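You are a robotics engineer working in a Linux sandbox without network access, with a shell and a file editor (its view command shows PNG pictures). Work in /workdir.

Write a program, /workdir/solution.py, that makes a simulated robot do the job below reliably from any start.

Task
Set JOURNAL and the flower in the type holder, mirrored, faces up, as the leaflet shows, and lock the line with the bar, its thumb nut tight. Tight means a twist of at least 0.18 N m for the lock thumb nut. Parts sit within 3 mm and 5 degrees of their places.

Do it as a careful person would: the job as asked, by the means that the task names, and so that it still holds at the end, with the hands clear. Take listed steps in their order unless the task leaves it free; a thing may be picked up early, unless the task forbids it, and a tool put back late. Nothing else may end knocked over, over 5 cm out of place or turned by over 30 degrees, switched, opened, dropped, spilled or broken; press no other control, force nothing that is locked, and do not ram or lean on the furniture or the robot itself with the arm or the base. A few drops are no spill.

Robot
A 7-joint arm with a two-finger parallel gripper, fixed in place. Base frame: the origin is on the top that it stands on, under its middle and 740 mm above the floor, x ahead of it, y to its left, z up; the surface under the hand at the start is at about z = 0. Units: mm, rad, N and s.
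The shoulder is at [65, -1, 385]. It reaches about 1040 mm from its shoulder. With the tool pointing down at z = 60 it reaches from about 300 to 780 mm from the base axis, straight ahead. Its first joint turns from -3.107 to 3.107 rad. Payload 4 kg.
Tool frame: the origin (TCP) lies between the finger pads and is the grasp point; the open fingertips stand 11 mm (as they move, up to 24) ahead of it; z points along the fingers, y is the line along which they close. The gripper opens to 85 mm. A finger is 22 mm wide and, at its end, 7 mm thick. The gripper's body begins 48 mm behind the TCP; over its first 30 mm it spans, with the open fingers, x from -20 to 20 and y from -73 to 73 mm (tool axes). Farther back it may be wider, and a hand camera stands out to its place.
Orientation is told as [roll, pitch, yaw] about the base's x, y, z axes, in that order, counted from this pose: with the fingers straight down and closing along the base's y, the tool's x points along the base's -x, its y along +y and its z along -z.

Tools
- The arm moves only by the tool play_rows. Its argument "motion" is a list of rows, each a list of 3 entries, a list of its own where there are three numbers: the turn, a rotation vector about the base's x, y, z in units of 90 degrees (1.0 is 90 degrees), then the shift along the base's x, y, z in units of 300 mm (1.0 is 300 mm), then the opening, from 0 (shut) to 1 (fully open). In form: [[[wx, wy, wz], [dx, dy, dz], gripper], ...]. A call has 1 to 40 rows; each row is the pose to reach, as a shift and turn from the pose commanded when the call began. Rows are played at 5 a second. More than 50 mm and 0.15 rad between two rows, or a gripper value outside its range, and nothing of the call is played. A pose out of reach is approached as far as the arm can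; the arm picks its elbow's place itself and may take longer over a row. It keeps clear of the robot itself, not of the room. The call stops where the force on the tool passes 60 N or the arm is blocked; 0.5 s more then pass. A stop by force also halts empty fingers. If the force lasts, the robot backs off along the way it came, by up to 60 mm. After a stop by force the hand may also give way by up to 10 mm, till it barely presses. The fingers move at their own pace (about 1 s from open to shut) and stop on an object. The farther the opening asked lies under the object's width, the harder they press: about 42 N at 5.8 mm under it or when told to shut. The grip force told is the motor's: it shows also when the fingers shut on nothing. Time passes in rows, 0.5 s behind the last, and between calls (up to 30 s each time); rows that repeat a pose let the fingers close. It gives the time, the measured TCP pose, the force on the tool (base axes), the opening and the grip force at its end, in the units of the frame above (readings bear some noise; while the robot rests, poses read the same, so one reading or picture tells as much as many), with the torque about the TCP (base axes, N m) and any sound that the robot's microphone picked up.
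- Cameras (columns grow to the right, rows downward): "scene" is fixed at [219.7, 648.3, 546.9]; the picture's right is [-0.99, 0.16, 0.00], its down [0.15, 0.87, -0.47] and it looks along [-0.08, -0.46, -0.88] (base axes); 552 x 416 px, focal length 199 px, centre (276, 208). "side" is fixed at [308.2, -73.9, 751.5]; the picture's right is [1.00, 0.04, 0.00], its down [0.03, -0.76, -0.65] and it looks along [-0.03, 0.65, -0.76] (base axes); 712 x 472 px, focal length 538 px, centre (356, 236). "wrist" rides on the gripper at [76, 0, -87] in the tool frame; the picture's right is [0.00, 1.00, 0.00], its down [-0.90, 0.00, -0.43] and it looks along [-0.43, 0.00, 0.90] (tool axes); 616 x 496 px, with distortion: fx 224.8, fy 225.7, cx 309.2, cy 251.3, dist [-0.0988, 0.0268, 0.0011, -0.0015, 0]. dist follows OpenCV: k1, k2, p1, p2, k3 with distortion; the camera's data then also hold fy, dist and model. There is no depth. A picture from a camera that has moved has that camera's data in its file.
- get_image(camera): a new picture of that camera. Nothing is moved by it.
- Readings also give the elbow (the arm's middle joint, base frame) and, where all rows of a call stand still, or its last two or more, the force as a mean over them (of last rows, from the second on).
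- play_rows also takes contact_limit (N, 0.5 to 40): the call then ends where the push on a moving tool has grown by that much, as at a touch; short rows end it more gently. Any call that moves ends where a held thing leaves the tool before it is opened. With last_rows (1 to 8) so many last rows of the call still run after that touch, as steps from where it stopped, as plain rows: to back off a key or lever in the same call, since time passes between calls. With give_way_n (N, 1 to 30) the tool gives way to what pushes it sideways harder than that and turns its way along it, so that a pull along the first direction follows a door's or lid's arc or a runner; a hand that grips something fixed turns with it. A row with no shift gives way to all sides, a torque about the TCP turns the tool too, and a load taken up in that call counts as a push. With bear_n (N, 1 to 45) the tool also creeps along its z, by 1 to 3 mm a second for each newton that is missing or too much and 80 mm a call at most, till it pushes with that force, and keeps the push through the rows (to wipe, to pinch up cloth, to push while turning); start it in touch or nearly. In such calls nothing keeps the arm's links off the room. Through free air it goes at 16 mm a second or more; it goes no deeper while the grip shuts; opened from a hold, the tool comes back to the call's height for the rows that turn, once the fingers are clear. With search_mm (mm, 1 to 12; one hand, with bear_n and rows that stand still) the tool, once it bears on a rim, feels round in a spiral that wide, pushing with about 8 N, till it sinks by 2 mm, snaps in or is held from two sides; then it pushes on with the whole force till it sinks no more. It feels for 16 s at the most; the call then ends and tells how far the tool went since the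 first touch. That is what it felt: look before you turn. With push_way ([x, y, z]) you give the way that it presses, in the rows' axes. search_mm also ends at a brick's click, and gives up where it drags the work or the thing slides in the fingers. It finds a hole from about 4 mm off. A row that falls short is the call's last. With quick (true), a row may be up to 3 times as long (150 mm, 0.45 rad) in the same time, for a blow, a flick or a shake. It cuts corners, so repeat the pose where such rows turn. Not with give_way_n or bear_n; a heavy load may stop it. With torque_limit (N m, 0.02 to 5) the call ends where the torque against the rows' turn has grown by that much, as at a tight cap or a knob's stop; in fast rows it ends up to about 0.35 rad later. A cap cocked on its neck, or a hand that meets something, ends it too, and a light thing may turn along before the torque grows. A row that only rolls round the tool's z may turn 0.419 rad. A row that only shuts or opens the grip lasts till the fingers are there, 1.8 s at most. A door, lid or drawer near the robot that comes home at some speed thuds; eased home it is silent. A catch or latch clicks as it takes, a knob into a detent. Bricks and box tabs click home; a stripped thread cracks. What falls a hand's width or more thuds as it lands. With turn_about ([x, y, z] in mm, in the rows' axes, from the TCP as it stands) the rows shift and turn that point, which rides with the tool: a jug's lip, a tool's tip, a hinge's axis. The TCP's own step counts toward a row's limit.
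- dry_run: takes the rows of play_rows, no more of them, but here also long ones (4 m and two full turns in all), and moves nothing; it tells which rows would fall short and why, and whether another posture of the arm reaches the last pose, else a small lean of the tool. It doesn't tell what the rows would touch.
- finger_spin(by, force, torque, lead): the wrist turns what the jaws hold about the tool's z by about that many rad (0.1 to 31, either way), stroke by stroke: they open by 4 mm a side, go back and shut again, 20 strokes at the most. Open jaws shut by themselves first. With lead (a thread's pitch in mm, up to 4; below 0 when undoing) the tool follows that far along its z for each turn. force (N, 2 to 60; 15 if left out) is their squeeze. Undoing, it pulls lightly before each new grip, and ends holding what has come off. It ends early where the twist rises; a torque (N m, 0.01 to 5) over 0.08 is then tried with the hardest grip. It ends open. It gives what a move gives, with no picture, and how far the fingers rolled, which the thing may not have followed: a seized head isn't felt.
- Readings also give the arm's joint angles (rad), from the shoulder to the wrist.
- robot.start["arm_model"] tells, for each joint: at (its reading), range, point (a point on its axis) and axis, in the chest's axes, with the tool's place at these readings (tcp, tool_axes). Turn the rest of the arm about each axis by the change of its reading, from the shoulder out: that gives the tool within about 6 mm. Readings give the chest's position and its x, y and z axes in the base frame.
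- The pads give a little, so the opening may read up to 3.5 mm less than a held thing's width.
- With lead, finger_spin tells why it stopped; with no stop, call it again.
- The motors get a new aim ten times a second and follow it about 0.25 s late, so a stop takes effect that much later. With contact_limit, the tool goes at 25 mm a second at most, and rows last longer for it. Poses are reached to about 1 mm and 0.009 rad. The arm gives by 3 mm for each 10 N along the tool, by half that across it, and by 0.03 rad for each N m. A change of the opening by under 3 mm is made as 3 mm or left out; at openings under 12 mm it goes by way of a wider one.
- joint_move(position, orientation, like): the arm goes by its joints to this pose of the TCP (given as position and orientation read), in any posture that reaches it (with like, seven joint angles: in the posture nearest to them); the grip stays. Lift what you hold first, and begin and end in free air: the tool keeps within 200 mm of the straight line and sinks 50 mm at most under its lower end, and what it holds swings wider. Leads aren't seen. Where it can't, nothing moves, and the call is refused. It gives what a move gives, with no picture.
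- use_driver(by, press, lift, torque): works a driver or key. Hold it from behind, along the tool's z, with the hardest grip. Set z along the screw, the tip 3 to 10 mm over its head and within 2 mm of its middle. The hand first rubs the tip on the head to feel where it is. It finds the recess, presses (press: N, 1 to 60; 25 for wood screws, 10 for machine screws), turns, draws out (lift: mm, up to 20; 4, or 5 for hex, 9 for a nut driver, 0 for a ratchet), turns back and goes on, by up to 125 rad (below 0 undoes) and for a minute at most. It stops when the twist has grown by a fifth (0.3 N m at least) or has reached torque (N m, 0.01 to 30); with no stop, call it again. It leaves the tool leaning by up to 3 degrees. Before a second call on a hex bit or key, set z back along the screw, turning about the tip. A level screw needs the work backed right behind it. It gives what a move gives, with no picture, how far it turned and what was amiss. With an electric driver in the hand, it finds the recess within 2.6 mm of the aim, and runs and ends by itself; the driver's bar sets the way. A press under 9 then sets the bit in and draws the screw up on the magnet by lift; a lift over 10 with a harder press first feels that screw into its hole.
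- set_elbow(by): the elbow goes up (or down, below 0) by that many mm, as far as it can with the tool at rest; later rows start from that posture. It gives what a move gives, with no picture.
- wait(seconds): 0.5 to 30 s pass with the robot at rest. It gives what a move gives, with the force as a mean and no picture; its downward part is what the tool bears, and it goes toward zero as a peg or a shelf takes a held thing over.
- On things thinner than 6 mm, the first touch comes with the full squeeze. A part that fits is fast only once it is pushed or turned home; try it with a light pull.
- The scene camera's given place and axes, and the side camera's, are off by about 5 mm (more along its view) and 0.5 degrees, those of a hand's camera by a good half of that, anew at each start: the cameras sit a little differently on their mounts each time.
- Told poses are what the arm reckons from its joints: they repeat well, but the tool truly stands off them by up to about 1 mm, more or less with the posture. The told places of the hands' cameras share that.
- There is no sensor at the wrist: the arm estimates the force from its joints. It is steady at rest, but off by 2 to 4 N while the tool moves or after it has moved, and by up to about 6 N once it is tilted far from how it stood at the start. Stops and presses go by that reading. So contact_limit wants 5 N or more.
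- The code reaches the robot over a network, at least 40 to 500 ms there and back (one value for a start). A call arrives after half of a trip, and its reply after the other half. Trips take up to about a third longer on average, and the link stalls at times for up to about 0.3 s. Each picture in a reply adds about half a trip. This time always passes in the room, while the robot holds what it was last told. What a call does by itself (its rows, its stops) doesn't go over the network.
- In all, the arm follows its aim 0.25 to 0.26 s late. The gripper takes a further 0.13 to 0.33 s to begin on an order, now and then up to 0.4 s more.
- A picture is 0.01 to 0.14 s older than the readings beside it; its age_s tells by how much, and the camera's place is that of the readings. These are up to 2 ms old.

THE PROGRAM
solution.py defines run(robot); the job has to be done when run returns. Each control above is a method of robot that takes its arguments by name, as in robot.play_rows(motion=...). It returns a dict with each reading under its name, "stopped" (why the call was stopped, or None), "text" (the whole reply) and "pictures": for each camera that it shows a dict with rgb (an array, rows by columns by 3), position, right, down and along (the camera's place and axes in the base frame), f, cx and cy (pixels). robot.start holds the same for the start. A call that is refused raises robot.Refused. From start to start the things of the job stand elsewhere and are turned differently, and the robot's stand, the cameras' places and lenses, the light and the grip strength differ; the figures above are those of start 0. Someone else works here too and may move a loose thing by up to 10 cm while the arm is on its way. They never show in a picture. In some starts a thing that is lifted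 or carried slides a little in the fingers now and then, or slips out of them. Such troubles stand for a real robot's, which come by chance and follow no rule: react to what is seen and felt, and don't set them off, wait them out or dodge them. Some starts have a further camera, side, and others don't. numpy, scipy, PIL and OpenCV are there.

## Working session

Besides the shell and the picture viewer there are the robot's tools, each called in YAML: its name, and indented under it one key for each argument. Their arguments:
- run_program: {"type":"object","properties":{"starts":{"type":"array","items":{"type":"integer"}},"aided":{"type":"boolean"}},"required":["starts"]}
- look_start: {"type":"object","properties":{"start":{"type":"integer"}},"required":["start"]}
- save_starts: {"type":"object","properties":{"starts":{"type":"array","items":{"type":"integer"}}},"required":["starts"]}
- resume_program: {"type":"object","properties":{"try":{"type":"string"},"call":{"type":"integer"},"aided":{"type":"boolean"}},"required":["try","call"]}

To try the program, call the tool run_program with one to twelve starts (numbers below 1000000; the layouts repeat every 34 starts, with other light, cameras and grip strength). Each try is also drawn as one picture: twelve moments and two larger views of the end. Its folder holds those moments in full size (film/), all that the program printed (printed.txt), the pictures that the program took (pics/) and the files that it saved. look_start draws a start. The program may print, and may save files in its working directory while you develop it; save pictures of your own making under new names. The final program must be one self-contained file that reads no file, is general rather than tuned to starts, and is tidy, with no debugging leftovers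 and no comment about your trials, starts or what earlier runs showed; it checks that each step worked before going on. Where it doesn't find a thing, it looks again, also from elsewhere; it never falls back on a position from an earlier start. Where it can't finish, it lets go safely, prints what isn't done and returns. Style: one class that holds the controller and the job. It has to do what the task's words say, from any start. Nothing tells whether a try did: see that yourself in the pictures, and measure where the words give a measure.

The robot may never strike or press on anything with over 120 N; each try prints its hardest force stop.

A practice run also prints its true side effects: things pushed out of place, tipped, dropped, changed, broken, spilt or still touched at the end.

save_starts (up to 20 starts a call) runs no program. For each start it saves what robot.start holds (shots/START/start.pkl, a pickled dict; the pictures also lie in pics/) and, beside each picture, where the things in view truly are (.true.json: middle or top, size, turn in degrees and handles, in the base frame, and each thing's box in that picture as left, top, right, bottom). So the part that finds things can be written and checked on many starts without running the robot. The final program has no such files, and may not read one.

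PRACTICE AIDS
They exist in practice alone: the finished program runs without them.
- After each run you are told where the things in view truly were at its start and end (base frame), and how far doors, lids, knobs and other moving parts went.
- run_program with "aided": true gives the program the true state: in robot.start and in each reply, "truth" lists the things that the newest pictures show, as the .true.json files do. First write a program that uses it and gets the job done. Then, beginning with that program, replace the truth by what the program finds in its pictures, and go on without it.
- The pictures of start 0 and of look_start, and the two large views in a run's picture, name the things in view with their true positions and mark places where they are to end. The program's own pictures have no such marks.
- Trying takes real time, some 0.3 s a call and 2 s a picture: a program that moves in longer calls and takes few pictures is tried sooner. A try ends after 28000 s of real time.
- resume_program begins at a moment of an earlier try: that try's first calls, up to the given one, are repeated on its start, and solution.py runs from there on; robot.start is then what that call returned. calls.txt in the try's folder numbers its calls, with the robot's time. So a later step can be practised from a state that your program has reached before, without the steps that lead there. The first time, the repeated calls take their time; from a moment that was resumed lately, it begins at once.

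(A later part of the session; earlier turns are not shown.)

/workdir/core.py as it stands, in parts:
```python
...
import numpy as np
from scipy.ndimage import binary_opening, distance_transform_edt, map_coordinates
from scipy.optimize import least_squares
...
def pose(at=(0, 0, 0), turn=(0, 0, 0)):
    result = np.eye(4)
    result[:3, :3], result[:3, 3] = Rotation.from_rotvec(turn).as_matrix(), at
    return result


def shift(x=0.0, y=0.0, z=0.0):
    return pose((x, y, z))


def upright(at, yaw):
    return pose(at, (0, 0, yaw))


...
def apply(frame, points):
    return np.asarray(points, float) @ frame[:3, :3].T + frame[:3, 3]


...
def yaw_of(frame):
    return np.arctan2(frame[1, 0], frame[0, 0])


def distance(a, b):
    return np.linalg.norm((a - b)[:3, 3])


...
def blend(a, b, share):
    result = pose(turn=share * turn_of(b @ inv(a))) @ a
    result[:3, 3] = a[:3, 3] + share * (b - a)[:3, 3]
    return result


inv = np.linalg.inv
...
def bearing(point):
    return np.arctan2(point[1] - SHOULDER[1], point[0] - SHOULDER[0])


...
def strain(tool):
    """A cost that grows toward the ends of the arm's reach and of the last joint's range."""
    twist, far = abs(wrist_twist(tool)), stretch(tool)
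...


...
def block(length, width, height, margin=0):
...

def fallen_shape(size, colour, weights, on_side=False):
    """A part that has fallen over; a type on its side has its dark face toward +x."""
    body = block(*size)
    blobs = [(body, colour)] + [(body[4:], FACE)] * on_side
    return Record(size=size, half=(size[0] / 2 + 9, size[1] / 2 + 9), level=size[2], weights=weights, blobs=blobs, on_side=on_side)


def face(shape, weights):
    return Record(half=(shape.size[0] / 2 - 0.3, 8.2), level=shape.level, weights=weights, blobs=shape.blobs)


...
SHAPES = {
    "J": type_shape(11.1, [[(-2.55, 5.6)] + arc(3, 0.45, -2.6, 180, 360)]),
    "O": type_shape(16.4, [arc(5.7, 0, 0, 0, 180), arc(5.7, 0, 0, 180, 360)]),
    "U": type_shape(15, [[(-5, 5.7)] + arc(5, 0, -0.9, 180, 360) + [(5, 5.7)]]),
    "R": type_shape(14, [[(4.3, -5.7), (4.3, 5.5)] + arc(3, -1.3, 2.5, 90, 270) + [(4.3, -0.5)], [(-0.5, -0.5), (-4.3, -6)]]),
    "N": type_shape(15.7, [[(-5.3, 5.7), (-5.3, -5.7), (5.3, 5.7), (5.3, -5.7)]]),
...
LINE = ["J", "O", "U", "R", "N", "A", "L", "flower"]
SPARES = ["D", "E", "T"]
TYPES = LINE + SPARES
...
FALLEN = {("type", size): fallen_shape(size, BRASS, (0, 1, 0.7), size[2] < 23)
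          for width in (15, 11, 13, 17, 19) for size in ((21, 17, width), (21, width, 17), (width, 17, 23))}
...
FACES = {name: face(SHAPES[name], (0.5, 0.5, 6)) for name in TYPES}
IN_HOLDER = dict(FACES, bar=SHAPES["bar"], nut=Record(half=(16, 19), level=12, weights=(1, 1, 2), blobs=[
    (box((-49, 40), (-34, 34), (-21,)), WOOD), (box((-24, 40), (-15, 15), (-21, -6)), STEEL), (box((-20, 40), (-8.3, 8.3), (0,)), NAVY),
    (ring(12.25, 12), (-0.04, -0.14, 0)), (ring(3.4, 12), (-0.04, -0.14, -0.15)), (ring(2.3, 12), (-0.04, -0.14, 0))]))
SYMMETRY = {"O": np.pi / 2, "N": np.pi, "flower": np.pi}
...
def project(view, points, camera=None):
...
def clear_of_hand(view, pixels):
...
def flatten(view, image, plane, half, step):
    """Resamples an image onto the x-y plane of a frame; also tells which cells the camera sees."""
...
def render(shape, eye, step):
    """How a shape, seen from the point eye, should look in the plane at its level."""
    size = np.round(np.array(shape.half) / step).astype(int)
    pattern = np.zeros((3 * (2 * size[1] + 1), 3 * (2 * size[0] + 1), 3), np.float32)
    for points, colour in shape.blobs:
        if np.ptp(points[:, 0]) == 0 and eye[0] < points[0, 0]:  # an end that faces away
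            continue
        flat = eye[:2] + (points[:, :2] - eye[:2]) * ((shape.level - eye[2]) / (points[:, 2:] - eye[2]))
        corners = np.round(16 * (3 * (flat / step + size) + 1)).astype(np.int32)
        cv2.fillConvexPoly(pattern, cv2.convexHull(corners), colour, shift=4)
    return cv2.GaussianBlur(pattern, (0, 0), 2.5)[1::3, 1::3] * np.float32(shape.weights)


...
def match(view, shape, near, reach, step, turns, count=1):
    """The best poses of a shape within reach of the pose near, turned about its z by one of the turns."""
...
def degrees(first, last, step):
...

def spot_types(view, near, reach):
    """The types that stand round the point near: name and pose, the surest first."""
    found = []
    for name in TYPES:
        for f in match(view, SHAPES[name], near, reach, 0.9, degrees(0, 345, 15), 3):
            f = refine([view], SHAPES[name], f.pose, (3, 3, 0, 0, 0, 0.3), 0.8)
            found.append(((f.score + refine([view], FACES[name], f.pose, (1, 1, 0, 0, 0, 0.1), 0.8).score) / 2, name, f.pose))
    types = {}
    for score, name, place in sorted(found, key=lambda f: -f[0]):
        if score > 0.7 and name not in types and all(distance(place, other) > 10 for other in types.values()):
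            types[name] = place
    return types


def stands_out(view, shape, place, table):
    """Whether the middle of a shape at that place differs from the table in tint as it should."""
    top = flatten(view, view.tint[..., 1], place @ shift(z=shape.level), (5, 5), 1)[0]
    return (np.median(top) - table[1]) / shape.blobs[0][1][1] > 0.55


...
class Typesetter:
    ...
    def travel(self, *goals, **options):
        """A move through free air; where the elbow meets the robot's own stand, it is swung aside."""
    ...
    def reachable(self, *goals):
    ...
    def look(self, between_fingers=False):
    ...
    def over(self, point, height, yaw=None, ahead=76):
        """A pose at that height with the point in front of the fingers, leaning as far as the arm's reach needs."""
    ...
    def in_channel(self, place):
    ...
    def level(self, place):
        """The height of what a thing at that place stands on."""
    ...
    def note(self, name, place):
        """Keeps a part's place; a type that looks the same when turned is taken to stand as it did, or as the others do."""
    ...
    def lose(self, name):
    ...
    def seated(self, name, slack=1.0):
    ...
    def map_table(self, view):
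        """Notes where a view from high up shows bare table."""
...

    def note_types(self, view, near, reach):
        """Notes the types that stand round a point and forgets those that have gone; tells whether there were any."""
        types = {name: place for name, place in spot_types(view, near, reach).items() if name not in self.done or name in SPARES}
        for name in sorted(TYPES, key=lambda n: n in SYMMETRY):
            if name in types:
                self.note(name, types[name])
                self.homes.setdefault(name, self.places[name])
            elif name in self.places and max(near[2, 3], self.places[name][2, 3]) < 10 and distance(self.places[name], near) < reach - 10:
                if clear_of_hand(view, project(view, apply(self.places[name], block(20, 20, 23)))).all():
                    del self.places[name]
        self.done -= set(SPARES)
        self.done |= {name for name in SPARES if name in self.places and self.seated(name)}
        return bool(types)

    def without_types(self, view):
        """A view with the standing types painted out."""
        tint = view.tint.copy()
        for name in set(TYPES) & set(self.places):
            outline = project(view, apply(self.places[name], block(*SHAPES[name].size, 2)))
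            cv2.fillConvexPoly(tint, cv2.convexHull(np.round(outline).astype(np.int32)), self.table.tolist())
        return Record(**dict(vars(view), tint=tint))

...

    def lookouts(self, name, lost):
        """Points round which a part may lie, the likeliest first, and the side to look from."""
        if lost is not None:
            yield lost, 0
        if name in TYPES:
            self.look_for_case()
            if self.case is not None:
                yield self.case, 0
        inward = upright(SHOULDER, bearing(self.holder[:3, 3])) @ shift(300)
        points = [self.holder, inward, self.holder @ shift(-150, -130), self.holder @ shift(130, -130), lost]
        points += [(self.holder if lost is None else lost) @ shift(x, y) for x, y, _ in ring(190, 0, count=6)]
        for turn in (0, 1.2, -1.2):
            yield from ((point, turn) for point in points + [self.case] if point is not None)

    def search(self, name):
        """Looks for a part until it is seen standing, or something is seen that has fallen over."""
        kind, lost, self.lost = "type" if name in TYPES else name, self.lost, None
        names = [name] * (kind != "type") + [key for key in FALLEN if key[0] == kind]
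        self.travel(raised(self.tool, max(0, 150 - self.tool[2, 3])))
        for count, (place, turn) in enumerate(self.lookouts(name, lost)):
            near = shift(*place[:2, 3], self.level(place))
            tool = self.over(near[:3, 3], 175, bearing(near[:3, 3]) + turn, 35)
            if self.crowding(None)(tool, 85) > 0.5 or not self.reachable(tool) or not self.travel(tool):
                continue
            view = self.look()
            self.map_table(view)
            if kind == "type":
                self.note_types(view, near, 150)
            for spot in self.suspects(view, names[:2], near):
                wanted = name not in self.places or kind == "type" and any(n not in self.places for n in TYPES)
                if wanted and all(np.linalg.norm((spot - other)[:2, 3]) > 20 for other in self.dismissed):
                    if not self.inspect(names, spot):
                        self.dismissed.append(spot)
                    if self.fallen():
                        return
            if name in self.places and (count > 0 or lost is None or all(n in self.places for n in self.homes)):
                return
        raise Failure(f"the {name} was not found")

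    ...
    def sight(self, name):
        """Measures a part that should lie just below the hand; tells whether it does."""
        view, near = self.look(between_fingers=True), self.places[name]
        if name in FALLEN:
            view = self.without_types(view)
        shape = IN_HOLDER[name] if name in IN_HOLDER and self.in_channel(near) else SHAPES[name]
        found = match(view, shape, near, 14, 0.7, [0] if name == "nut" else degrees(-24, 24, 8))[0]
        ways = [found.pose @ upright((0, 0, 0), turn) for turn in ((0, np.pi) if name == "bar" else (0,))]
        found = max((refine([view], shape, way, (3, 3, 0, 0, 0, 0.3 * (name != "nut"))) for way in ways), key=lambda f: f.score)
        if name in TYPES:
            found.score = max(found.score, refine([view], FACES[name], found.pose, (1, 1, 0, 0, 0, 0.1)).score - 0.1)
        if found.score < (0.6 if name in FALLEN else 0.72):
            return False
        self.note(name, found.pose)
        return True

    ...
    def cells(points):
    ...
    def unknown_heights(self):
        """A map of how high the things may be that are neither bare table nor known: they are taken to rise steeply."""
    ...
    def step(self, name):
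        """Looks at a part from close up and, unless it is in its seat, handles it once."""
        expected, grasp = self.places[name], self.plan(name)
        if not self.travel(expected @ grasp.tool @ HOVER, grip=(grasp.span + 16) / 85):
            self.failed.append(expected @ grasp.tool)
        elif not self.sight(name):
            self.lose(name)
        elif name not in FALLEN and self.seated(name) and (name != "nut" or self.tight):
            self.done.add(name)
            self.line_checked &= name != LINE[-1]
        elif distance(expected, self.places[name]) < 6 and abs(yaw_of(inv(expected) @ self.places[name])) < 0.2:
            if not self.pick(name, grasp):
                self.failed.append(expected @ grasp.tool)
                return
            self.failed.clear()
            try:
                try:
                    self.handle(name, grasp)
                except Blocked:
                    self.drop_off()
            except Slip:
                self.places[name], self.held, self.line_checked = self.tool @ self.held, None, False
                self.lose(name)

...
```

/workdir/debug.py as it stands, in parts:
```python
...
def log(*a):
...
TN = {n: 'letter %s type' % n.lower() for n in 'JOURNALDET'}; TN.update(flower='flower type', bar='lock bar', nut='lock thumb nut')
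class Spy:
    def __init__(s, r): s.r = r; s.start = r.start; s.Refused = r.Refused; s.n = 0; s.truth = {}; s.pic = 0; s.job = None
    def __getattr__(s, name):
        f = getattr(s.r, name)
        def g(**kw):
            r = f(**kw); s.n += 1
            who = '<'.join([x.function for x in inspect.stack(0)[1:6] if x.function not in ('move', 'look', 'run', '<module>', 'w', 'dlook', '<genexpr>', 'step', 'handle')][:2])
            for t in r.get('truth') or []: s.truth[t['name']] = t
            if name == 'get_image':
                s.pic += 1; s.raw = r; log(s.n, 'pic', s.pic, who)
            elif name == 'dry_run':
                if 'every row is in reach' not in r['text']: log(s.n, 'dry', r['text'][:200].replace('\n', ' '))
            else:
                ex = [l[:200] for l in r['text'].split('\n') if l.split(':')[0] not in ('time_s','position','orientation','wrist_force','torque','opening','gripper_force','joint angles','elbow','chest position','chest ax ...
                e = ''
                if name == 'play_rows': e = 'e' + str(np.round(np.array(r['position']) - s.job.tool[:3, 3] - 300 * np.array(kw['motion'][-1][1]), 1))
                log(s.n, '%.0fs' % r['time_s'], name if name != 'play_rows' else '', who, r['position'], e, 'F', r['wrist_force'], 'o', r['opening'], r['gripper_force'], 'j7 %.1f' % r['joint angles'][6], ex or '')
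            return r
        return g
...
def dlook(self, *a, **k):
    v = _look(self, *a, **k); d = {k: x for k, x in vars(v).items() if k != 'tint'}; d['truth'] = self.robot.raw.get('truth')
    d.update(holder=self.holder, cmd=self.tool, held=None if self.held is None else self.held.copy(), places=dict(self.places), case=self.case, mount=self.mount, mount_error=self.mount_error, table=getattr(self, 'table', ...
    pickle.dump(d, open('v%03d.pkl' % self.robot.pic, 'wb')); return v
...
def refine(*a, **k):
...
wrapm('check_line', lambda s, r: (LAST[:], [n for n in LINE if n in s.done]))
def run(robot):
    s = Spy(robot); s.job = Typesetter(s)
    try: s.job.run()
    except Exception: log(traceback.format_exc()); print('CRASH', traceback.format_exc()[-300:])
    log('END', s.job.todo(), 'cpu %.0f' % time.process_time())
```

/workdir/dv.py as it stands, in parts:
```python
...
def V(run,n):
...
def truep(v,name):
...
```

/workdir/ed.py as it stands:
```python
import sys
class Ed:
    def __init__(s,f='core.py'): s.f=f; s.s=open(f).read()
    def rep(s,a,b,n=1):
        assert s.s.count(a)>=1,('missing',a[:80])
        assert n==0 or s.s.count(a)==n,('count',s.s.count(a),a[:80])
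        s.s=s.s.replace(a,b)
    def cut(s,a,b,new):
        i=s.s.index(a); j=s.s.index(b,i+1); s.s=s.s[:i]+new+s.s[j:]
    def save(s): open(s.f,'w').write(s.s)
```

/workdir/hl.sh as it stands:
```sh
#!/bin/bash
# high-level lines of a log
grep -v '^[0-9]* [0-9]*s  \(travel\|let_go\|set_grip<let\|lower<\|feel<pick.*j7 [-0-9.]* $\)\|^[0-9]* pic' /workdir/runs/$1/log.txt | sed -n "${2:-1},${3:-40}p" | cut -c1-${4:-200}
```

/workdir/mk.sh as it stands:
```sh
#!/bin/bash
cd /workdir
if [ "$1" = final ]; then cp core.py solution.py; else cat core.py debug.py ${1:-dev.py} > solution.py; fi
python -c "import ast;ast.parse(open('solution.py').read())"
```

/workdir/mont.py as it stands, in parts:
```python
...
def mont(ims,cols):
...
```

View /workdir/v/a.png

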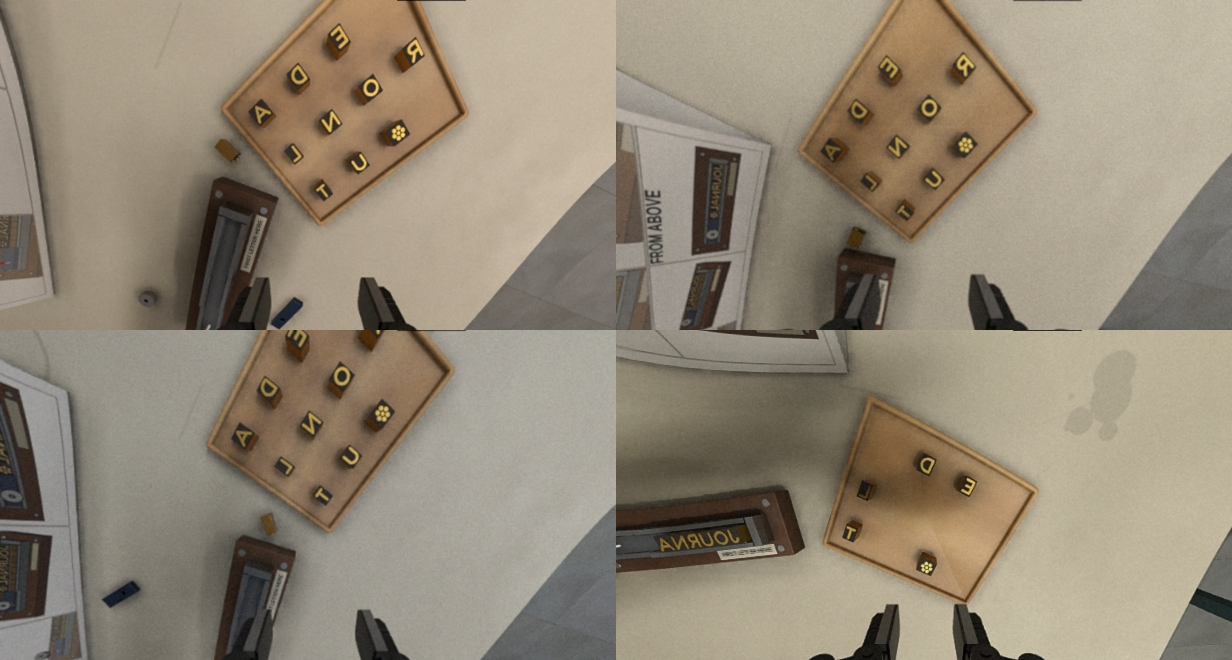

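```bash
cd /workdir && cat > e1.py <<'E'
from ed import Ed
e=Ed()
e.cut('def spot_types(','def stands_out(','''def brass_spots(view, near, reach, table):
    """Places on the table, round the point near, above which brass shows."""
    flat, seen = flatten(view, view.tint[..., 1], shift(*near[:2, 3], 22), (reach, reach), 2)
    brass = cv2.GaussianBlur(flat, (0, 0), 2) - table[1]
    peaks = np.argwhere((brass == maximum_filter(brass, 9)) & (brass > 0.2) & seen)
    return [shift(*(near[:2, 3] + 2 * peak[::-1] - reach)) for peak in peaks]


def read_types(view, spots):
    """The types that stand at these spots: name and pose."""
    found = []
    for spot in spots:
        guesses = [(name, match(view, SHAPES[name], spot, 15, 0.9, degrees(0, 345, 15))[0]) for name in TYPES]
        for name, guess in sorted(guesses, key=lambda g: -g[1].score)[:3]:
            f = refine([view], SHAPES[name], guess.pose, (3, 3, 0, 0, 0, 0.3), 0.8)
            found.append(((f.score + refine([view], FACES[name], f.pose, (1, 1, 0, 0, 0, 0.1), 0.8).score) / 2, name, f.pose))
    types = {}
    for score, name, place in sorted(found, key=lambda f: -f[0]):
        if score > 0.7 and name not in types and all(distance(place, other) > 10 for other in types.values()):
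            types[name] = place
    return types


def face_to_front(views, shape, place):
    """The pose of a type on its side, turned so that the less brassy of its ends lies toward +x."""
    length, width, tall = shape.size

    def brassiness(way):
        end = way @ pose((length / 2, 0, tall / 2), (0, np.pi / 2, 0))
        view = max(views, key=lambda v: (inv(end) @ v.camera)[2, 3])
        if (inv(end) @ view.camera)[2, 3] < 60:
            return 0.42
        tints = flatten(view, view.tint, end, (tall / 2 - 2, width / 2 - 2), 0.5)[0] - view.table
        return np.percentile(tints @ (1, 0.5, 0), 35)

    return min((place, place @ upright((0, 0, 0), np.pi)), key=brassiness)


''')
e.rep("- view.table","- table"); e.rep("def face_to_front(views, shape, place)","def face_to_front(views, shape, place, table)")
e.rep("binary_opening, distance_transform_edt, map_coordinates","binary_opening, distance_transform_edt, map_coordinates, maximum_filter")
e.cut('def fallen_shape(','def face(','''def fallen_shape(size, colour, weights, on_side=False):
    """A part that has fallen over; a type on its side has its face toward +x."""
    return Record(size=size, half=(size[0] / 2 + 14, size[1] / 2 + 7), level=size[2], weights=weights, on_side=on_side,
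                  blobs=[(block(*size), colour)])


''')
e.rep('''        if np.ptp(points[:, 0]) == 0 and eye[0] < points[0, 0]:  # an end that faces away
            continue
''','')
e.cut('    def note_types(','    def without_types(','''    def footing(self, view, spot):
        """Where something stands that was seen as if it stood on the table at a spot."""
        higher = blend(spot, view.camera, 33 / view.camera[2, 3])
        spot = higher if self.level(higher) > 5 else spot
        return shift(*spot[:2, 3], self.level(spot))

    def in_the_open(self, spots):
        """Those spots that do not lie on some large unknown thing."""
        heights = self.unknown_heights()
        return [spot for spot in spots if heights[tuple(self.cells(spot[None, :2, 3])[0, ::-1])] < 65]

    def note_types(self, view, near, reach):
        """Notes the types that stand round a point and forgets those that have gone."""
        spots = brass_spots(self.without_types(view, self.done & set(LINE)), near, reach, self.table)
        types = read_types(view, self.in_the_open(self.footing(view, spot) for spot in spots))
        for name in sorted(set(TYPES) - self.done | set(SPARES), key=lambda n: n in SYMMETRY):
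            if name in types:
                self.note(name, types[name])
                self.homes.setdefault(name, self.places[name])
            elif name in self.places and distance(self.places[name], near) < reach - 10:
                if clear_of_hand(view, project(view, apply(self.places[name], block(20, 20, 23)))).all():
                    del self.places[name]
        self.done -= set(SPARES)
        self.done |= {name for name in SPARES if name in self.places and self.seated(name)}

''')
e.cut('    def without_types(','    def lookouts(','''    def without_types(self, view, names=TYPES):
        """A view with standing types painted out."""
        tint = view.tint.copy()
        for name in set(names) & set(self.places):
            outline = project(view, apply(self.places[name], block(*SHAPES[name].size, 2)))
            cv2.fillConvexPoly(tint, cv2.convexHull(np.round(outline).astype(np.int32)), self.table.tolist())
        return Record(**dict(vars(view), tint=tint))

    def suspects(self, view, names, near):
        """Spots in a view where one of these shapes may lie, the likeliest first."""
        view, found = self.without_types(view), []
        for name in names:
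            for f in match(view, SHAPES[name], shift(*near[:2, 3]), 260, 1.5, [0] if name == "nut" else degrees(0, 165, 15), 3):
                if f.score > 0.6 and stands_out(view, SHAPES[name], f.pose, self.table):
                    found.append(f)
        return self.in_the_open(self.footing(view, f.pose) for f in sorted(found, key=lambda f: -f.score))

    def view_from(self, tools):
        """A view from the easiest of these poses, unless all are crowded or out of reach."""
        crowding = self.crowding(None)
        for cost, tool in sorted(((strain(tool) + 3 * crowding(tool, 85 * self.grip), tool) for tool in tools), key=lambda t: t[0]):
            if cost < 3 and self.reachable(tool) and self.travel(tool):
                return self.look()

    def inspect(self, names, spot):
        """Looks at a spot from above and from both ends of what lies there, and notes which of these shapes it is, if any."""
        above = self.view_from(self.over(spot[:3, 3], 105, bearing(spot[:3, 3]) + turn) for turn in degrees(-120, 120, 30))
        if above is None:
            return False
        if names[0] in FALLEN:
            self.note_types(above, spot, 30)
            if any(distance(self.places[name], spot) < 14 for name in TYPES if name in self.places):
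                return True
        plain = self.without_types(above)
        guesses = {name: match(plain, SHAPES[name], spot, 30, 1, [0] if name == "nut" else degrees(0, 170, 10))[0] for name in names}
        best = max(guesses.values(), key=lambda guess: guess.score)
        views, point = [above], (*best.pose[:2, 3], self.level(best.pose))
        for end in (1, -1) if best.score > 0.6 else ():
            views.append(self.view_from(self.over(point, 95, yaw_of(best.pose) + side * np.pi / 2, 60) @ shift(0, 135 * side * end) for side in (1, -1)))
        views = [view for view in views if view is not None]
        options, plain = [], [self.without_types(view) for view in views]
        for (name, guess), lift, turn in product(guesses.items(), (0, 14, 28) if point[2] > 5 else (0,), (0, np.pi) if "bar" in names else (0,)):
            near = upright((*guess.pose[:2, 3], point[2] + lift), yaw_of(guess.pose) + turn)
            options.append((refine(plain, SHAPES[name], near, (4, 4, 6 * (len(views) > 1), 0, 0, 0.3), 0.8), name))
        found, name = max(options, key=lambda option: option[0].score)
        if found.score < 0.66 or not -8 < found.pose[2, 3] < (70 if point[2] > 5 else 25):
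            return False
        on_side = name in FALLEN and FALLEN[name].on_side
        self.note(name, face_to_front(views, SHAPES[name], found.pose, self.table) if on_side else found.pose)
        return True

''')
e.rep('''            near = shift(*place[:2, 3], self.level(place))
            tool = self.over(near[:3, 3], 175, bearing(near[:3, 3]) + turn, 35)
            if self.crowding(None)(tool, 85) > 0.5 or not self.reachable(tool) or not self.travel(tool):
                continue
            view = self.look()
''','''            near = shift(*place[:2, 3])
            view = self.view_from([self.over(near[:3, 3], 180, bearing(near[:3, 3]) + turn, 35)])
            if view is None:
                continue
''')
e.rep('''        if name in FALLEN:
            view = self.without_types(view)
        shape = IN_HOLDER[name] if name in IN_HOLDER and self.in_channel(near) else SHAPES[name]
''','''        shape = (IN_HOLDER if self.in_channel(near) else SHAPES)[name]
''')
e.rep("(0.6 if name in FALLEN else 0.72)","0.72")
e.rep('''        elif not self.sight(name):
''','''        elif name not in FALLEN and not self.sight(name):
''')
e.rep('''                self.failed.append(expected @ grasp.tool)
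                return
''','''                self.failed.append(expected @ grasp.tool)
                if name in FALLEN:
                    self.lose(name)
                return
''')
e.save()
d=Ed('debug.py')
d.rep("r = f(**kw); s.n += 1","assert s.n < LIMIT, 'limit'\n            r = f(**kw); s.n += 1")
d.rep("class Spy:","LIMIT = 520\nclass Spy:")
d.rep("def run(robot)",'''_ftf = face_to_front
def face_to_front(views, shape, place, table):
    out = []
    for way in (place, place @ upright((0, 0, 0), np.pi)):
        end = way @ pose((shape.size[0] / 2, 0, shape.size[2] / 2), (0, np.pi / 2, 0)); view = max(views, key=lambda v: (inv(end) @ v.camera)[2, 3])
        out.append('%.0f: %.2f' % ((inv(end) @ view.camera)[2, 3], np.percentile((flatten(view, view.tint, end, (shape.size[2] / 2 - 2, shape.size[1] / 2 - 2), 0.5)[0] - table) @ (1, 0.5, 0), 35)))
    log('   ENDS', *out); return _ftf(views, shape, place, table)
def run(robot)''')
d.rep("who=inspect.stack(0)[1].function)","who=[x.function for x in inspect.stack(0)[1:3] if x.function != 'view_from'][0])")
d.rep("'step', 'handle')]","'step', 'handle', 'view_from')]")
d.save()
E
python e1.py; cat > t10.py <<'E'
from dv import *
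import time,core
class R: start=dict(orientation=[0,0,0],position=[0,0,0])
def job(run,v):
    J=Typesetter(R); J.holder=v.holder; J.case=v.case; J.table=v.table
    for n in (2,7):
        w=V(run,n); w.camera=w.told@v.mount_error; J.map_table(w)
    return J
names=[k for k in FALLEN if k[0]=='type']
for run,ns in (('016_start4',[8,10]),('016_start5',[8,10]),('016_start6',[11]),('016_start3',[10]),('015_start1',[8,34,35,36,38,39]),('015_start26',[8,34,36]),('015_start0',[19,20,22]),('015_start28',[8,15,18])):
  for n in ns:
    v=V(run,n); J=job(run,v); c=apply(v.tool,(35,0,175)); near=shift(*c[:2])
    J.places={n:p for n,p in v.places.items() if n in LINE and J.in_channel(p)}; J.done=set(J.places)
    t=time.time(); J.note_types(v,near,150); t=time.time()-t
    bad=[n for n in J.places if truep(v,n) is None or distance(truep(v,n),J.places[n])>4]
    miss=[n for n in TYPES if n not in J.places and truep(v,n) is not None and distance(truep(v,n),near)<150 and clear_of_hand(v,project(v,apply(truep(v,n),block(20,20,23)))).all()]
    t2=time.time(); sus=J.suspects(v,names[:2],near); t2=time.time()-t2
    def who(p):
        d,n=min((distance(truep(v,n),p),n) for n in TYPES if truep(v,n) is not None); return '%s%.0f'%(n,d)
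    print(run,n,v.who,'%.1f %.1fs'%(t,t2),len(J.places),'bad',bad,'miss',miss,'sus',[who(p) for p in sus])
E
python t10.py
```

```text
016_start4 8 search 10.3 0.8s 11 bad [] miss [] sus []
016_start4 10 search 10.8 0.8s 10 bad [] miss ['J'] sus ['J2', 'J1']
016_start5 8 search 12.8 0.9s 11 bad [] miss [] sus []
016_start5 10 search 13.2 0.8s 10 bad [] miss ['J'] sus ['J4', 'J2']
016_start6 11 search 9.5 0.8s 8 bad [] miss ['J'] sus ['J2', 'J2', 'E5']
016_start3 10 search 10.5 0.8s 8 bad [] miss ['J'] sus ['J3', 'L6', 'J2']
015_start1 8 search 10.1 0.8s 11 bad [] miss [] sus []
015_start1 34 search 8.9 0.8s 11 bad [] miss [] sus []
015_start1 35 search 0.0 0.8s 6 bad [] miss [] sus []
015_start1 36 search 2.2 0.8s 7 bad [] miss [] sus ['L7', 'L5']
015_start1 38 search 10.4 0.8s 10 bad [] miss ['L'] sus []
015_start1 39 search 0.0 0.8s 6 bad [] miss [] sus ['T7', 'T9']
015_start26 8 search 11.7 0.8s 11 bad [] miss [] sus []
015_start26 34 search 9.9 0.8s 11 bad [] miss [] sus []
015_start26 36 search 1.5 0.8s 5 bad [] miss [] sus ['T8', 'T6', 'L10', 'L10']
015_start0 19 search 8.9 0.9s 10 bad [] miss [] sus []
015_start0 20 search 5.0 0.8s 6 bad [] miss ['U'] sus ['U4', 'flower10', 'U4', 'flower9']
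015_start0 22 search 2.5 0.8s 3 bad [] miss [] sus ['U5', 'flower10', 'U3', 'flower8', 'T7', 'T5']
015_start28 8 search 8.7 0.8s 11 bad [] miss [] sus []
015_start28 15 search 8.8 0.8s 10 bad [] miss ['O'] sus ['O2', 'O2']
015_start28 18 search 3.1 0.8s 3 bad [] miss [] sus []
```

```bash
cd /workdir && cat > e1.py <<'E'
from ed import Ed
e=Ed()
e.rep('''                yield self.case, 0
''','''                yield from ((self.case, 0), (self.case, -1.2))
''')
e.save()
E
python e1.py; ./mk.sh
```

```text
(no output)
```

run_program:
  starts: [3,4,6]
  aided: true

```text
start 3: the program ran to its end; ended at 799 s after 520 calls; force stops 0; side effects: none; picture: runs/017_start3/film.png
truly, at the start (base frame, mm): letter j type middle [816.0, 293.0, 17.0], turned -7.0 degrees; letter o type middle [764.0, 251.0, 17.0], turned -7.0 degrees; letter u type middle [712.0, 209.0, 17.0], turned -7.0 degrees; letter r type middle [810.0, 245.0, 17.0], turned -7.0 degrees; letter n type middle [718.0, 257.0, 17.0], turned -7.0 degrees; letter a type middle [679.0, 310.0, 17.0], turned -7.0 degrees; letter l type middle [673.0, 263.0, 17.0], turned -7.0 degrees; flower type middle [758.0, 203.0, 17.0], turned -7.0 degrees; lock bar middle [460.0, 85.0, 5.0], turned 35.0 degrees; lock thumb nut middle [519.0, 321.0, 6.0], turned -157.0 degrees; leaflet middle [466.0, 537.0, 133.0], turned 3.0 degrees; foil proof board middle [140.0, 486.0, 2.0], turned 6.0 degrees; letter t type middle [667.0, 215.0, 17.0], turned -7.0 degrees; letter d type middle [725.0, 304.0, 17.0], turned -7.0 degrees
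truly, at the end (base frame, mm): letter j type middle [585.0, 56.0, 12.0], turned -105.0 degrees; letter o type middle [585.0, 71.0, 12.0], turned -104.0 degrees; letter u type middle [712.0, 209.0, 17.0], turned -7.0 degrees; letter r type middle [810.0, 245.0, 17.0], turned -7.0 degrees; letter n type middle [718.0, 257.0, 17.0], turned -7.0 degrees; letter a type middle [679.0, 310.0, 17.0], turned -7.0 degrees; letter l type middle [673.0, 263.0, 17.0], turned -7.0 degrees; flower type middle [758.0, 203.0, 17.0], turned -7.0 degrees; lock bar middle [460.0, 85.0, 5.0], turned 35.0 degrees; lock thumb nut middle [519.0, 321.0, 6.0], turned -157.0 degrees; letter t type middle [667.0, 215.0, 17.0], turned -7.0 degrees; type case middle [741.0, 254.0, 6.0], turned -7.0 degrees; letter d type middle [725.0, 304.0, 17.0], turned -7.0 degrees; letter e type middle [769.0, 299.0, 17.0], turned -9.0 degrees
CRASH obot.raw.get('truth')
  File "solution.py", line 551, in look
    picture = self.robot.get_image(camera="wrist")["pictures"]["wrist"]
              ~~~~~~~~~~~~~~~~~~~~^^^^^^^^^^^^^^^^
  File "solution.py", line 1085, in g
    assert s.n < LIMIT, 'limit'
           ^^^^^^^^^^^
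AssertionError: limit

start 4: the program ran to its end; ended at 424 s after 242 calls; force stops 0; side effects: none; picture: runs/017_start4/film.png
truly, at the start (base frame, mm): letter j type middle [711.0, 194.0, 17.0], turned -29.0 degrees; letter o type middle [648.0, 175.0, 17.0], turned -29.0 degrees; letter u type middle [584.0, 156.0, 17.0], turned -29.0 degrees; letter r type middle [688.0, 152.0, 17.0], turned -29.0 degrees; letter n type middle [608.0, 198.0, 17.0], turned -29.0 degrees; letter a type middle [591.0, 262.0, 17.0], turned -29.0 degrees; letter l type middle [568.0, 220.0, 17.0], turned -29.0 degrees; flower type middle [624.0, 133.0, 17.0], turned -29.0 degrees; lock bar middle [355.0, 157.0, 5.0], turned -17.0 degrees; lock thumb nut middle [303.0, 360.0, 6.0], turned 114.0 degrees; letter t type middle [544.0, 178.0, 17.0], turned -29.0 degrees; letter d type middle [631.0, 239.0, 17.0], turned -29.0 degrees; type case middle [628.0, 186.0, 6.0], turned -29.0 degrees; letter e type middle [671.0, 217.0, 17.0], turned -29.0 degrees
truly, at the end (base frame, mm): letter j type middle [482.0, 257.0, 52.0], turned 0.0 degrees; letter o type middle [468.0, 257.0, 52.0], turned 90.0 degrees; letter u type middle [584.0, 156.0, 17.0], turned -30.0 degrees; letter r type middle [688.0, 152.0, 17.0], turned -30.0 degrees; letter n type middle [608.0, 198.0, 17.0], turned -30.0 degrees; letter a type middle [594.0, 263.0, 17.0], turned -29.0 degrees; letter l type middle [570.0, 223.0, 17.0], turned -35.0 degrees; flower type middle [624.0, 133.0, 17.0], turned -30.0 degrees; lock bar middle [355.0, 157.0, 5.0], turned -17.0 degrees; lock thumb nut middle [303.0, 360.0, 6.0], turned 114.0 degrees; letter t type middle [546.0, 177.0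, 17.0], turned -36.0 degrees; letter d type middle [632.0, 239.0, 17.0], turned -30.0 degrees; type case middle [628.0, 186.0, 6.0], turned -30.0 degrees; letter e type middle [672.0, 217.0, 17.0], turned -30.0 degrees; leaflet middle [457.0, 599.0, 133.0], turned -1.0 degrees

start 6: the program ran to its end; ended at 433 s after 235 calls; force stops 0; side effects: none; picture: runs/017_start6/film.png
truly, at the start (base frame, mm): letter j type middle [749.0, 215.0, 17.0], turned -17.0 degrees; letter o type middle [691.0, 183.0, 17.0], turned -17.0 degrees; letter u type middle [633.0, 150.0, 17.0], turned -17.0 degrees; letter r type middle [735.0, 169.0, 17.0], turned -17.0 degrees; letter n type middle [647.0, 196.0, 17.0], turned -17.0 degrees; letter a type middle [617.0, 256.0, 17.0], turned -17.0 degrees; letter l type middle [603.0, 210.0, 17.0], turned -17.0 degrees; flower type middle [677.0, 137.0, 17.0], turned -17.0 degrees; lock bar middle [375.0, 395.0, 5.0], turned 135.0 degrees; lock thumb nut middle [171.0, 206.0, 6.0], turned -169.0 degrees; letter t type middle [589.0, 164.0, 17.0], turned -17.0 degrees
truly, at the end (base frame, mm): letter j type middle [482.0, 207.0, 52.0], turned 0.0 degrees; letter o type middle [468.0, 207.0, 52.0], turned -90.0 degrees; letter u type middle [631.0, 151.0, 17.0], turned -17.0 degrees; letter r type middle [733.0, 170.0, 17.0], turned -17.0 degrees; letter n type middle [645.0, 197.0, 17.0], turned -17.0 degrees; letter a type middle [615.0, 256.0, 17.0], turned -17.0 degrees; letter l type middle [601.0, 210.0, 17.0], turned -17.0 degrees; flower type middle [675.0, 137.0, 17.0], turned -17.0 degrees; lock bar middle [375.0, 395.0, 5.0], turned 135.0 degrees; lock thumb nut middle [171.0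, 206.0, 6.0], turned -169.0 degrees; letter t type middle [587.0, 165.0, 17.0], turned -17.0 degrees; letter d type middle [659.0, 243.0, 17.0], turned -17.0 degrees; type case middle [667.0, 190.0, 6.0], turned -17.0 degrees; letter e type middle [703.0, 229.0, 17.0], turned -17.0 degrees; leaflet middle [400.0, 548.0, 133.0], turned -3.0 degrees
```

```bash
cd /workdir; python summ.py 017; for s in 3 4 6; do grep 'FAKE\|INSPECT\|ENDS\|FREE_SPOT\|LOWER\|SEARCH\|Error' runs/017_start$s/log.txt | cut -c1-170 | head -32; echo; done
```

```text
017_start3 J:SpR!iSciSpxiSpxiSpgS?iSpgSpRSpRSp(-1.78,-0.83)d14 O:p!iSpgiSpgSppgppgppg[9.7]xxxx?Sccc?S?S?S?S?S?S?S?S?S?S?S?S?S?S?S?S?S?d5 | END ['O'] cpu 201 CRASH
017_start4 J:Sp!iSpxiSpgiSpgSp O:p!iSpxiSpxiSpgiSpgSp(1.65,1.97)[2.0]d2 | END [] cpu 104 
017_start6 J:Sp!iSpxiSpgiSpgiSpgRiSpd1 O:p!iSpgiSpgRSp | END [] cpu 105 
   SEARCH J (320.3 38.6 5.0|-8.5 t0.0) missing [] None
FAKE drop J (288.2 15.9 63.7|-0.7 t18.2)
   ENDS -11: 0.45 125: 0.39
   INSPECT True [0.94, 0.93, 0.92, 0.9] ('type', (21, 17, 13)) ('(269.1 18.9 5.0|-166.5 t0.0)', 'TRUE letter j type(269.3 19.6 5.0|28.4 t0.0) tilt 90 top 16.0')
   SEARCH J None missing ['J'] ('type', (21, 17, 13))
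   INSPECT True [0.94, 0.93, 0.93, 0.91] ('type', (17, 17, 23)) ('(269.2 19.5 5.0|94.1 t0.0)', 'TRUE letter j type(269.3 19.6 5.0|87.4 t0.0) tilt 90 top 16.0')
   SEARCH J None missing ['J'] ('type', (17, 17, 23))
   INSPECT True [0.94, 0.94, 0.94, 0.92] ('type', (15, 17, 23)) ('(268.8 18.7 5.0|88.9 t0.0)', 'TRUE letter j type(269.3 18.6 5.0|83.4 t0.0) tilt 90 top 16.0')
   SEARCH J None missing ['J'] ('type', (15, 17, 23))
   ENDS -13: 0.48 126: 0.40
   INSPECT True [0.93, 0.93, 0.93, 0.92] ('type', (21, 17, 13)) ('(267.6 18.6 5.0|-179.5 t0.0)', 'TRUE letter j type(268.3 19.6 5.0|86.4 t0.0) tilt 90 top 16.0')
   SEARCH J None missing ['J'] ('type', (21, 17, 13))
   FREE_SPOT (91.5 -185.4 -0.0|60.4 t0.0) (581.2 72.2 29.1|-30.0 t25.8)
   LOWER 0.0
   SEARCH J (216.2 -46.5 5.0|-4.0 t0.0) missing [] None
   ENDS 125: 0.28 124: 0.61
   INSPECT True [0.95, 0.94, 0.93, 0.93] ('type', (21, 17, 11)) ('(90.6 -185.8 -0.0|61.3 t0.0)', 'TRUE letter j type(91.5 -185.4 -0.0|-119.6 t0.0) tilt 90 top 11.0')
   SEARCH J None missing ['J'] ('type', (21, 17, 11))
   FREE_SPOT (81.4 -188.2 10.5|15.4 t90.0) (547.8 60.0 25.6|15.0 t52.8)
   LOWER 0.5
   SEARCH J (75.5 -189.4 -0.0|-163.8 t0.0) missing [] None
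   LOWER 0.1
   SEARCH J (75.2 -154.3 -0.0|-118.8 t0.0) missing [] None
   LOWER 0.6
   SEARCH J (74.0 -154.5 -0.0|-118.0 t0.0) missing [] None
   LOWER -0.7
FAKE drop O (99.9 -23.9 94.1|-16.0 t70.9)
   ENDS 125: 0.38 125: 0.62
   INSPECT True [0.92, 0.92, 0.92, 0.92] ('type', (21, 15, 17)) ('(184.7 -105.3 -0.0|72.2 t0.0)', 'TRUE letter o type(185.0 -104.9 -0.0|69.4 t0.0) tilt 90 top 17.0')
   SEARCH O None missing ['O'] ('type', (21, 15, 17))
   FREE_SPOT (91.5 -185.4 -0.0|-149.6 t0.0) (585.0 70.0 26.8|30.0 t0.0)
   LOWER 0.9

   SEARCH J (316.0 -62.7 5.0|-29.8 t0.0) missing [] None
FAKE drop J (148.9 -66.5 71.3|-5.6 t15.5)
   INSPECT True [0.94, 0.9, 0.85, 0.85] ('type', (17, 17, 23)) ('(171.1 -4.1 5.0|154.0 t0.0)', 'TRUE letter j type(170.8 -3.9 5.0|151.8 t0.0) tilt 90 top 23.0')
   SEARCH J None missing ['J'] ('type', (17, 17, 23))
   INSPECT True [0.95, 0.9, 0.86, 0.85] ('type', (17, 17, 23)) ('(171.7 -3.5 5.0|149.6 t0.0)', 'TRUE letter j type(170.8 -3.9 5.0|153.8 t0.0) tilt 90 top 23.0')
   SEARCH J None missing ['J'] ('type', (17, 17, 23))
   FREE_SPOT (20.2 133.5 -0.0|74.8 t0.0) (413.9 390.3 30.2|-15.0 t2.9)
   LOWER 0.5
   ENDS 128: 0.35 120: 0.59
   INSPECT True [0.95, 0.94, 0.93, 0.93] ('type', (21, 17, 11)) ('(19.8 131.7 -0.0|164.1 t0.0)', 'TRUE letter j type(19.2 131.5 -0.0|175.8 t0.0) tilt 90 top 11.0')
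   SEARCH J None missing ['J'] ('type', (21, 17, 11))
   FREE_SPOT (10.1 130.9 10.5|14.8 t90.0) (377.8 380.0 25.6|15.0 t52.8)
   LOWER 1.1
   SEARCH J (4.0 129.3 -0.0|15.8 t0.0) missing [] None
   LOWER -0.0
FAKE drop O (94.9 -66.5 70.9|-15.2 t8.3)
   INSPECT True [0.84, 0.83, 0.83, 0.83] ('type', (17, 17, 23)) ('(141.4 -60.4 5.0|139.2 t0.0)', 'TRUE letter o type(141.7 -60.8 5.0|142.8 t0.0) tilt 90 top 27.0')
   SEARCH O None missing ['O'] ('type', (17, 17, 23))
   INSPECT True [0.92, 0.92, 0.83, 0.83] ('type', (15, 17, 23)) ('(142.5 -61.2 5.0|138.3 t0.0)', 'TRUE letter o type(142.7 -60.8 5.0|139.8 t0.0) tilt 90 top 27.0')
   SEARCH O None missing ['O'] ('type', (15, 17, 23))
   ENDS 127: 0.56 121: 0.95
   INSPECT True [0.92, 0.91, 0.83, 0.83] ('type', (21, 17, 19)) ('(141.6 -60.9 5.0|47.9 t0.0)', 'TRUE letter o type(141.7 -60.8 5.0|138.8 t0.0) tilt 90 top 27.0')
   SEARCH O None missing ['O'] ('type', (21, 17, 19))
   FREE_SPOT (79.3 -196.6 -0.0|-30.2 t0.0) (474.8 59.6 28.9|60.0 t17.2)
   LOWER 0.7
   ENDS 127: 0.61 122: 0.33
   INSPECT True [0.94, 0.93, 0.93, 0.93] ('type', (21, 15, 17)) ('(79.3 -193.4 -0.0|-31.2 t0.0)', 'TRUE letter o type(80.3 -193.6 -0.0|-49.2 t0.0) tilt 90 top 17.0')
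   SEARCH O None missing ['O'] ('type', (21, 15, 17))
   FREE_SPOT (71.8 -204.0 10.5|44.8 t90.0) (447.7 32.7 25.6|45.0 t52.8)
   LOWER 1.0
   SEARCH O (65.5 -208.5 -0.0|-44.1 t0.0) missing [] None
   LOWER 2.0

   SEARCH J (353.9 9.5 5.0|-18.0 t0.0) missing ['nut'] None
FAKE drop J (164.7 -41.0 71.4|-36.2 t14.2)
   INSPECT True [0.93, 0.93, 0.85, 0.84] ('type', (15, 17, 23)) ('(155.2 -24.8 0.0|73.3 t0.0)', 'TRUE letter j type(153.3 -25.1 0.0|-95.8 t0.0) tilt 90 top 11.0')
   SEARCH J None missing ['J', 'nut'] ('type', (15, 17, 23))
   INSPECT True [0.93, 0.93, 0.86, 0.85] ('type', (15, 17, 23)) ('(153.6 -24.5 0.0|74.0 t0.0)', 'TRUE letter j type(152.3 -24.1 0.0|87.2 t0.0) tilt 90 top 11.0')
   SEARCH J None missing ['J', 'nut'] ('type', (15, 17, 23))
   FREE_SPOT (74.6 -136.3 0.0|30.2 t0.0) (469.0 71.8 31.5|-60.0 t11.5)
   LOWER -0.5
   ENDS 127: 0.30 123: 0.56
   INSPECT True [0.95, 0.95, 0.94, 0.93] ('type', (21, 17, 11)) ('(73.6 -134.9 0.0|119.9 t0.0)', 'TRUE letter j type(72.6 -134.3 0.0|-59.8 t0.0) tilt 90 top 11.0')
   SEARCH J None missing ['J', 'nut'] ('type', (21, 17, 11))
   FREE_SPOT (74.6 -136.3 0.0|45.2 t0.0) (470.0 70.0 26.7|-45.0 t0.0)
   LOWER 0.1
   ENDS 124: 0.26 123: 0.58
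   INSPECT True [0.94, 0.93, 0.92, 0.91] ('type', (21, 17, 11)) ('(74.0 -137.0 0.0|46.6 t0.0)', 'TRUE letter j type(73.6 -137.3 0.0|-134.8 t0.0) tilt 90 top 11.0')
   SEARCH J None missing ['J', 'nut'] ('type', (21, 17, 11))
   FREE_SPOT (67.2 -143.7 10.5|45.2 t90.0) (442.7 42.7 25.6|45.0 t52.8)
   LOWER 1.6
   INSPECT True [0.9, 0.8, 0.62, 0.62] None None
   SEARCH J (63.3 -146.8 0.0|-133.9 t0.0) missing ['nut'] None
   LOWER 0.2
FAKE drop O (120.0 -55.3 79.0|-36.3 t37.3)
   ENDS 125: 0.39 123: 0.59
   INSPECT True [0.96, 0.94, 0.94, 0.94] ('type', (21, 15, 17)) ('(151.3 -136.5 0.0|114.2 t0.0)', 'TRUE letter o type(150.6 -136.1 0.0|23.2 t0.0) tilt 90 top 17.0')
   SEARCH O None missing ['O', 'nut'] ('type', (21, 15, 17))
   FREE_SPOT (149.7 -171.1 0.0|45.2 t0.0) (545.0 35.0 26.7|-45.0 t0.0)
   LOWER 0.2
   ENDS 126: 0.35 124: 0.58
   INSPECT True [0.95, 0.94, 0.94, 0.93] ('type', (21, 15, 17)) ('(149.2 -170.6 0.0|45.9 t0.0)', 'TRUE letter o type(148.7 -171.1 0.0|-44.8 t0.0) tilt 90 top 17.0')
   SEARCH O None missing ['O', 'nut'] ('type', (21, 15, 17))
   FREE_SPOT (139.6 -168.4 10.5|-14.8 t90.0) (507.7 45.0 25.6|-15.0 t52.8)
   LOWER 1.6
```

```bash
cd /workdir && cat > t10.py <<'E'
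from dv import *
import sys
ims=[]
for run in ['017_start3','017_start4','017_start6']:
    k=0
    for v in views(run):
        if v.who=='inspect':
            ts=[t for t in v.truth if t['tilt']>20 and 'type' in t['name']]
            if not ts: continue
            u=project(v,np.array(ts[0]['centre'])); im=cv2.resize(cv2.getRectSubPix(v.rgb[...,::-1].copy(),(80,80),tuple(map(float,u))),None,fx=2,fy=2,interpolation=cv2.INTER_CUBIC)
            cv2.putText(im,'%s %d'%(run[-1],v.n),(3,14),0,.5,(0,0,255),1); ims.append(im); k+=1
            if k>=18: break
    while len(ims)%9: ims.append(ims[0]*0)
cv2.imwrite('v/a.png',mont(ims,9))
E
python t10.py; ./hl.sh 017_start3 6 14 260;  grep -n 'out of reach\|dry' runs/017_start3/log.txt | cut -c1-60,130-330 | head -24
```

```text
   PLAN J lean 0.40 turn 0 fits
   SIGHT J True [0.92, 0.95] (320.3 39.1 5.0|-7.7 t0.0) TRUE (321.2 39.0 5.0|-6.6 t0.0) tilt 0
25 50s  set_grip<pick [812.4, 293.2, 43.7] e[ 0.4 -0.4  0.1] F [-0.9, 0.3, 0.7] o 16.6 25.2 j7 -0.5 
27 54s  fcarry<set_type [784.2, 281.4, 100.8] e[0. 0. 0.] F [-0.2, 0.5, 0.0] o 51.1 0.0 j7 -0.5 
FAKE drop J (288.2 15.9 63.7|-0.7 t18.2)
   CHECK_LINE [] []
   SUSPECTS (269.9 20.2 5.0|0.4 t0.0) (269.9 20.2 5.0|0.4 t0.0)
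   ENDS -11: 0.45 125: 0.39
   INSPECT True [0.94, 0.93, 0.92, 0.9] ('type', (21, 17, 13)) ('(269.1 18.9 5.0|-166.5 t0.0)', 'TRUE letter j type(269.3 19.6 5.0|28.4 t0.0) tilt 90 top 16.0')
31:26 52s  travel<fcarry [784.2, 281.4, 100.8] e[15.5  6.3 -ed as far as the arm can: row 6 (row 6: joint 4 at its end (1 is at the shoulder); short by 8.0 mm and 0.105 rad)']
78:70 dry would fall short: row 15, 16, 17, 18, 19, 20, 21, ort by 5.0 mm and 0.07 rad; another posture of the arm reaches the last pose)
79:71 dry would fall short: row 17, 18, 19, 20, 21, 25, 26, m and 0.122 rad; another posture of the arm reaches the last pose)
80:72 dry would fall short: row 16, 17, 18, 19, 20, 21, 22, by 7.0 mm and 0.122 rad; another posture of the arm reaches the last pose)
81:73 dry would fall short: row 15, 16, 17, 18, 19, 20, 21, ; short by 9.0 mm and 0.14 rad; another posture of the arm reaches the last pose)
100:91 dry would fall short: row 15, 16, 17, 18, 19, 20, 21 nd 0.14 rad; another posture of the arm reaches the last pose)
101:92 dry would fall short: row 14, 15, 16, 17, 18, 19, 20,6.0 mm and 0.105 rad; another posture of the arm reaches the last pose)
102:93 dry would fall short: row 13, 14, 15, 16, 17, 18, 19,hort by 4.0 mm and 0.052 rad; another posture of the arm reaches the last pose)
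103:94 dry would fall short: row 15, 16, 17, 18, 19, 20, 21 nd 0.052 rad; another posture of the arm reaches the last pose)
104:95 dry would fall short: row 13, 14, 15, 16, 17, 18, 19,); short by 4.0 mm and 0.052 rad; another posture of the arm reaches the last pose
105:96 dry would fall short: row 13, 14, 15, 16, 17, 18, 19,shoulder); short by 6.0 mm and 0.122 rad; another posture of the arm reaches the l
106:97 dry would fall short: row 16, 17, 18, 19, 20, 21 (row.07 rad; another posture of the arm reaches the last pose)
107:98 dry would fall short: row 17, 18, 19, 20, 21 (row 17:rad; another posture of the arm reaches the last pose)
108:99 dry would fall short: row 19, 20 (row 19: joint 4 at  posture of the arm reaches the last pose)
176:160 302s  travel<carry [569.2, 99.6, 52.0] e[ -4.1 -90.9ched as far as the arm can: row 8 (row 8: joint 7 at its end (1 is at the shoulder); short by 6.0 mm and 0.14 rad)']
194:175 324s  travel<carry [568.5, 100.8, 52.5] e[ -4.8 -89.ached as far as the arm can: row 2 (row 2: joint 7 at its end (1 is at the shoulder); short by 6.0 mm and 0.122 rad)']
205:184 dry would fall short: row 8, 9 (row 8: joint 7 at it posture of the arm reaches the last pose)
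257:227 dry would fall short: row 10, 11, 12, 13, 14 (row 1057 rad; another posture of the arm reaches the last pose)
258:228 dry would fall short: row 9, 10, 11, 12, 13, 14 (row035 rad; another posture of the arm reaches the last pose)
259:229 dry would fall short: row 10, 11, 12, 13, 14 (row 104 rad; another posture of the arm reaches the last pose)
260:230 dry would fall short: row 9, 10, 11, 12, 13, 14 (row035 rad; another posture of the arm reaches the last pose)
261:231 dry would fall short: row 10, 11, 12, 13, 14 (row 104 rad; another posture of the arm reaches the last pose)
```

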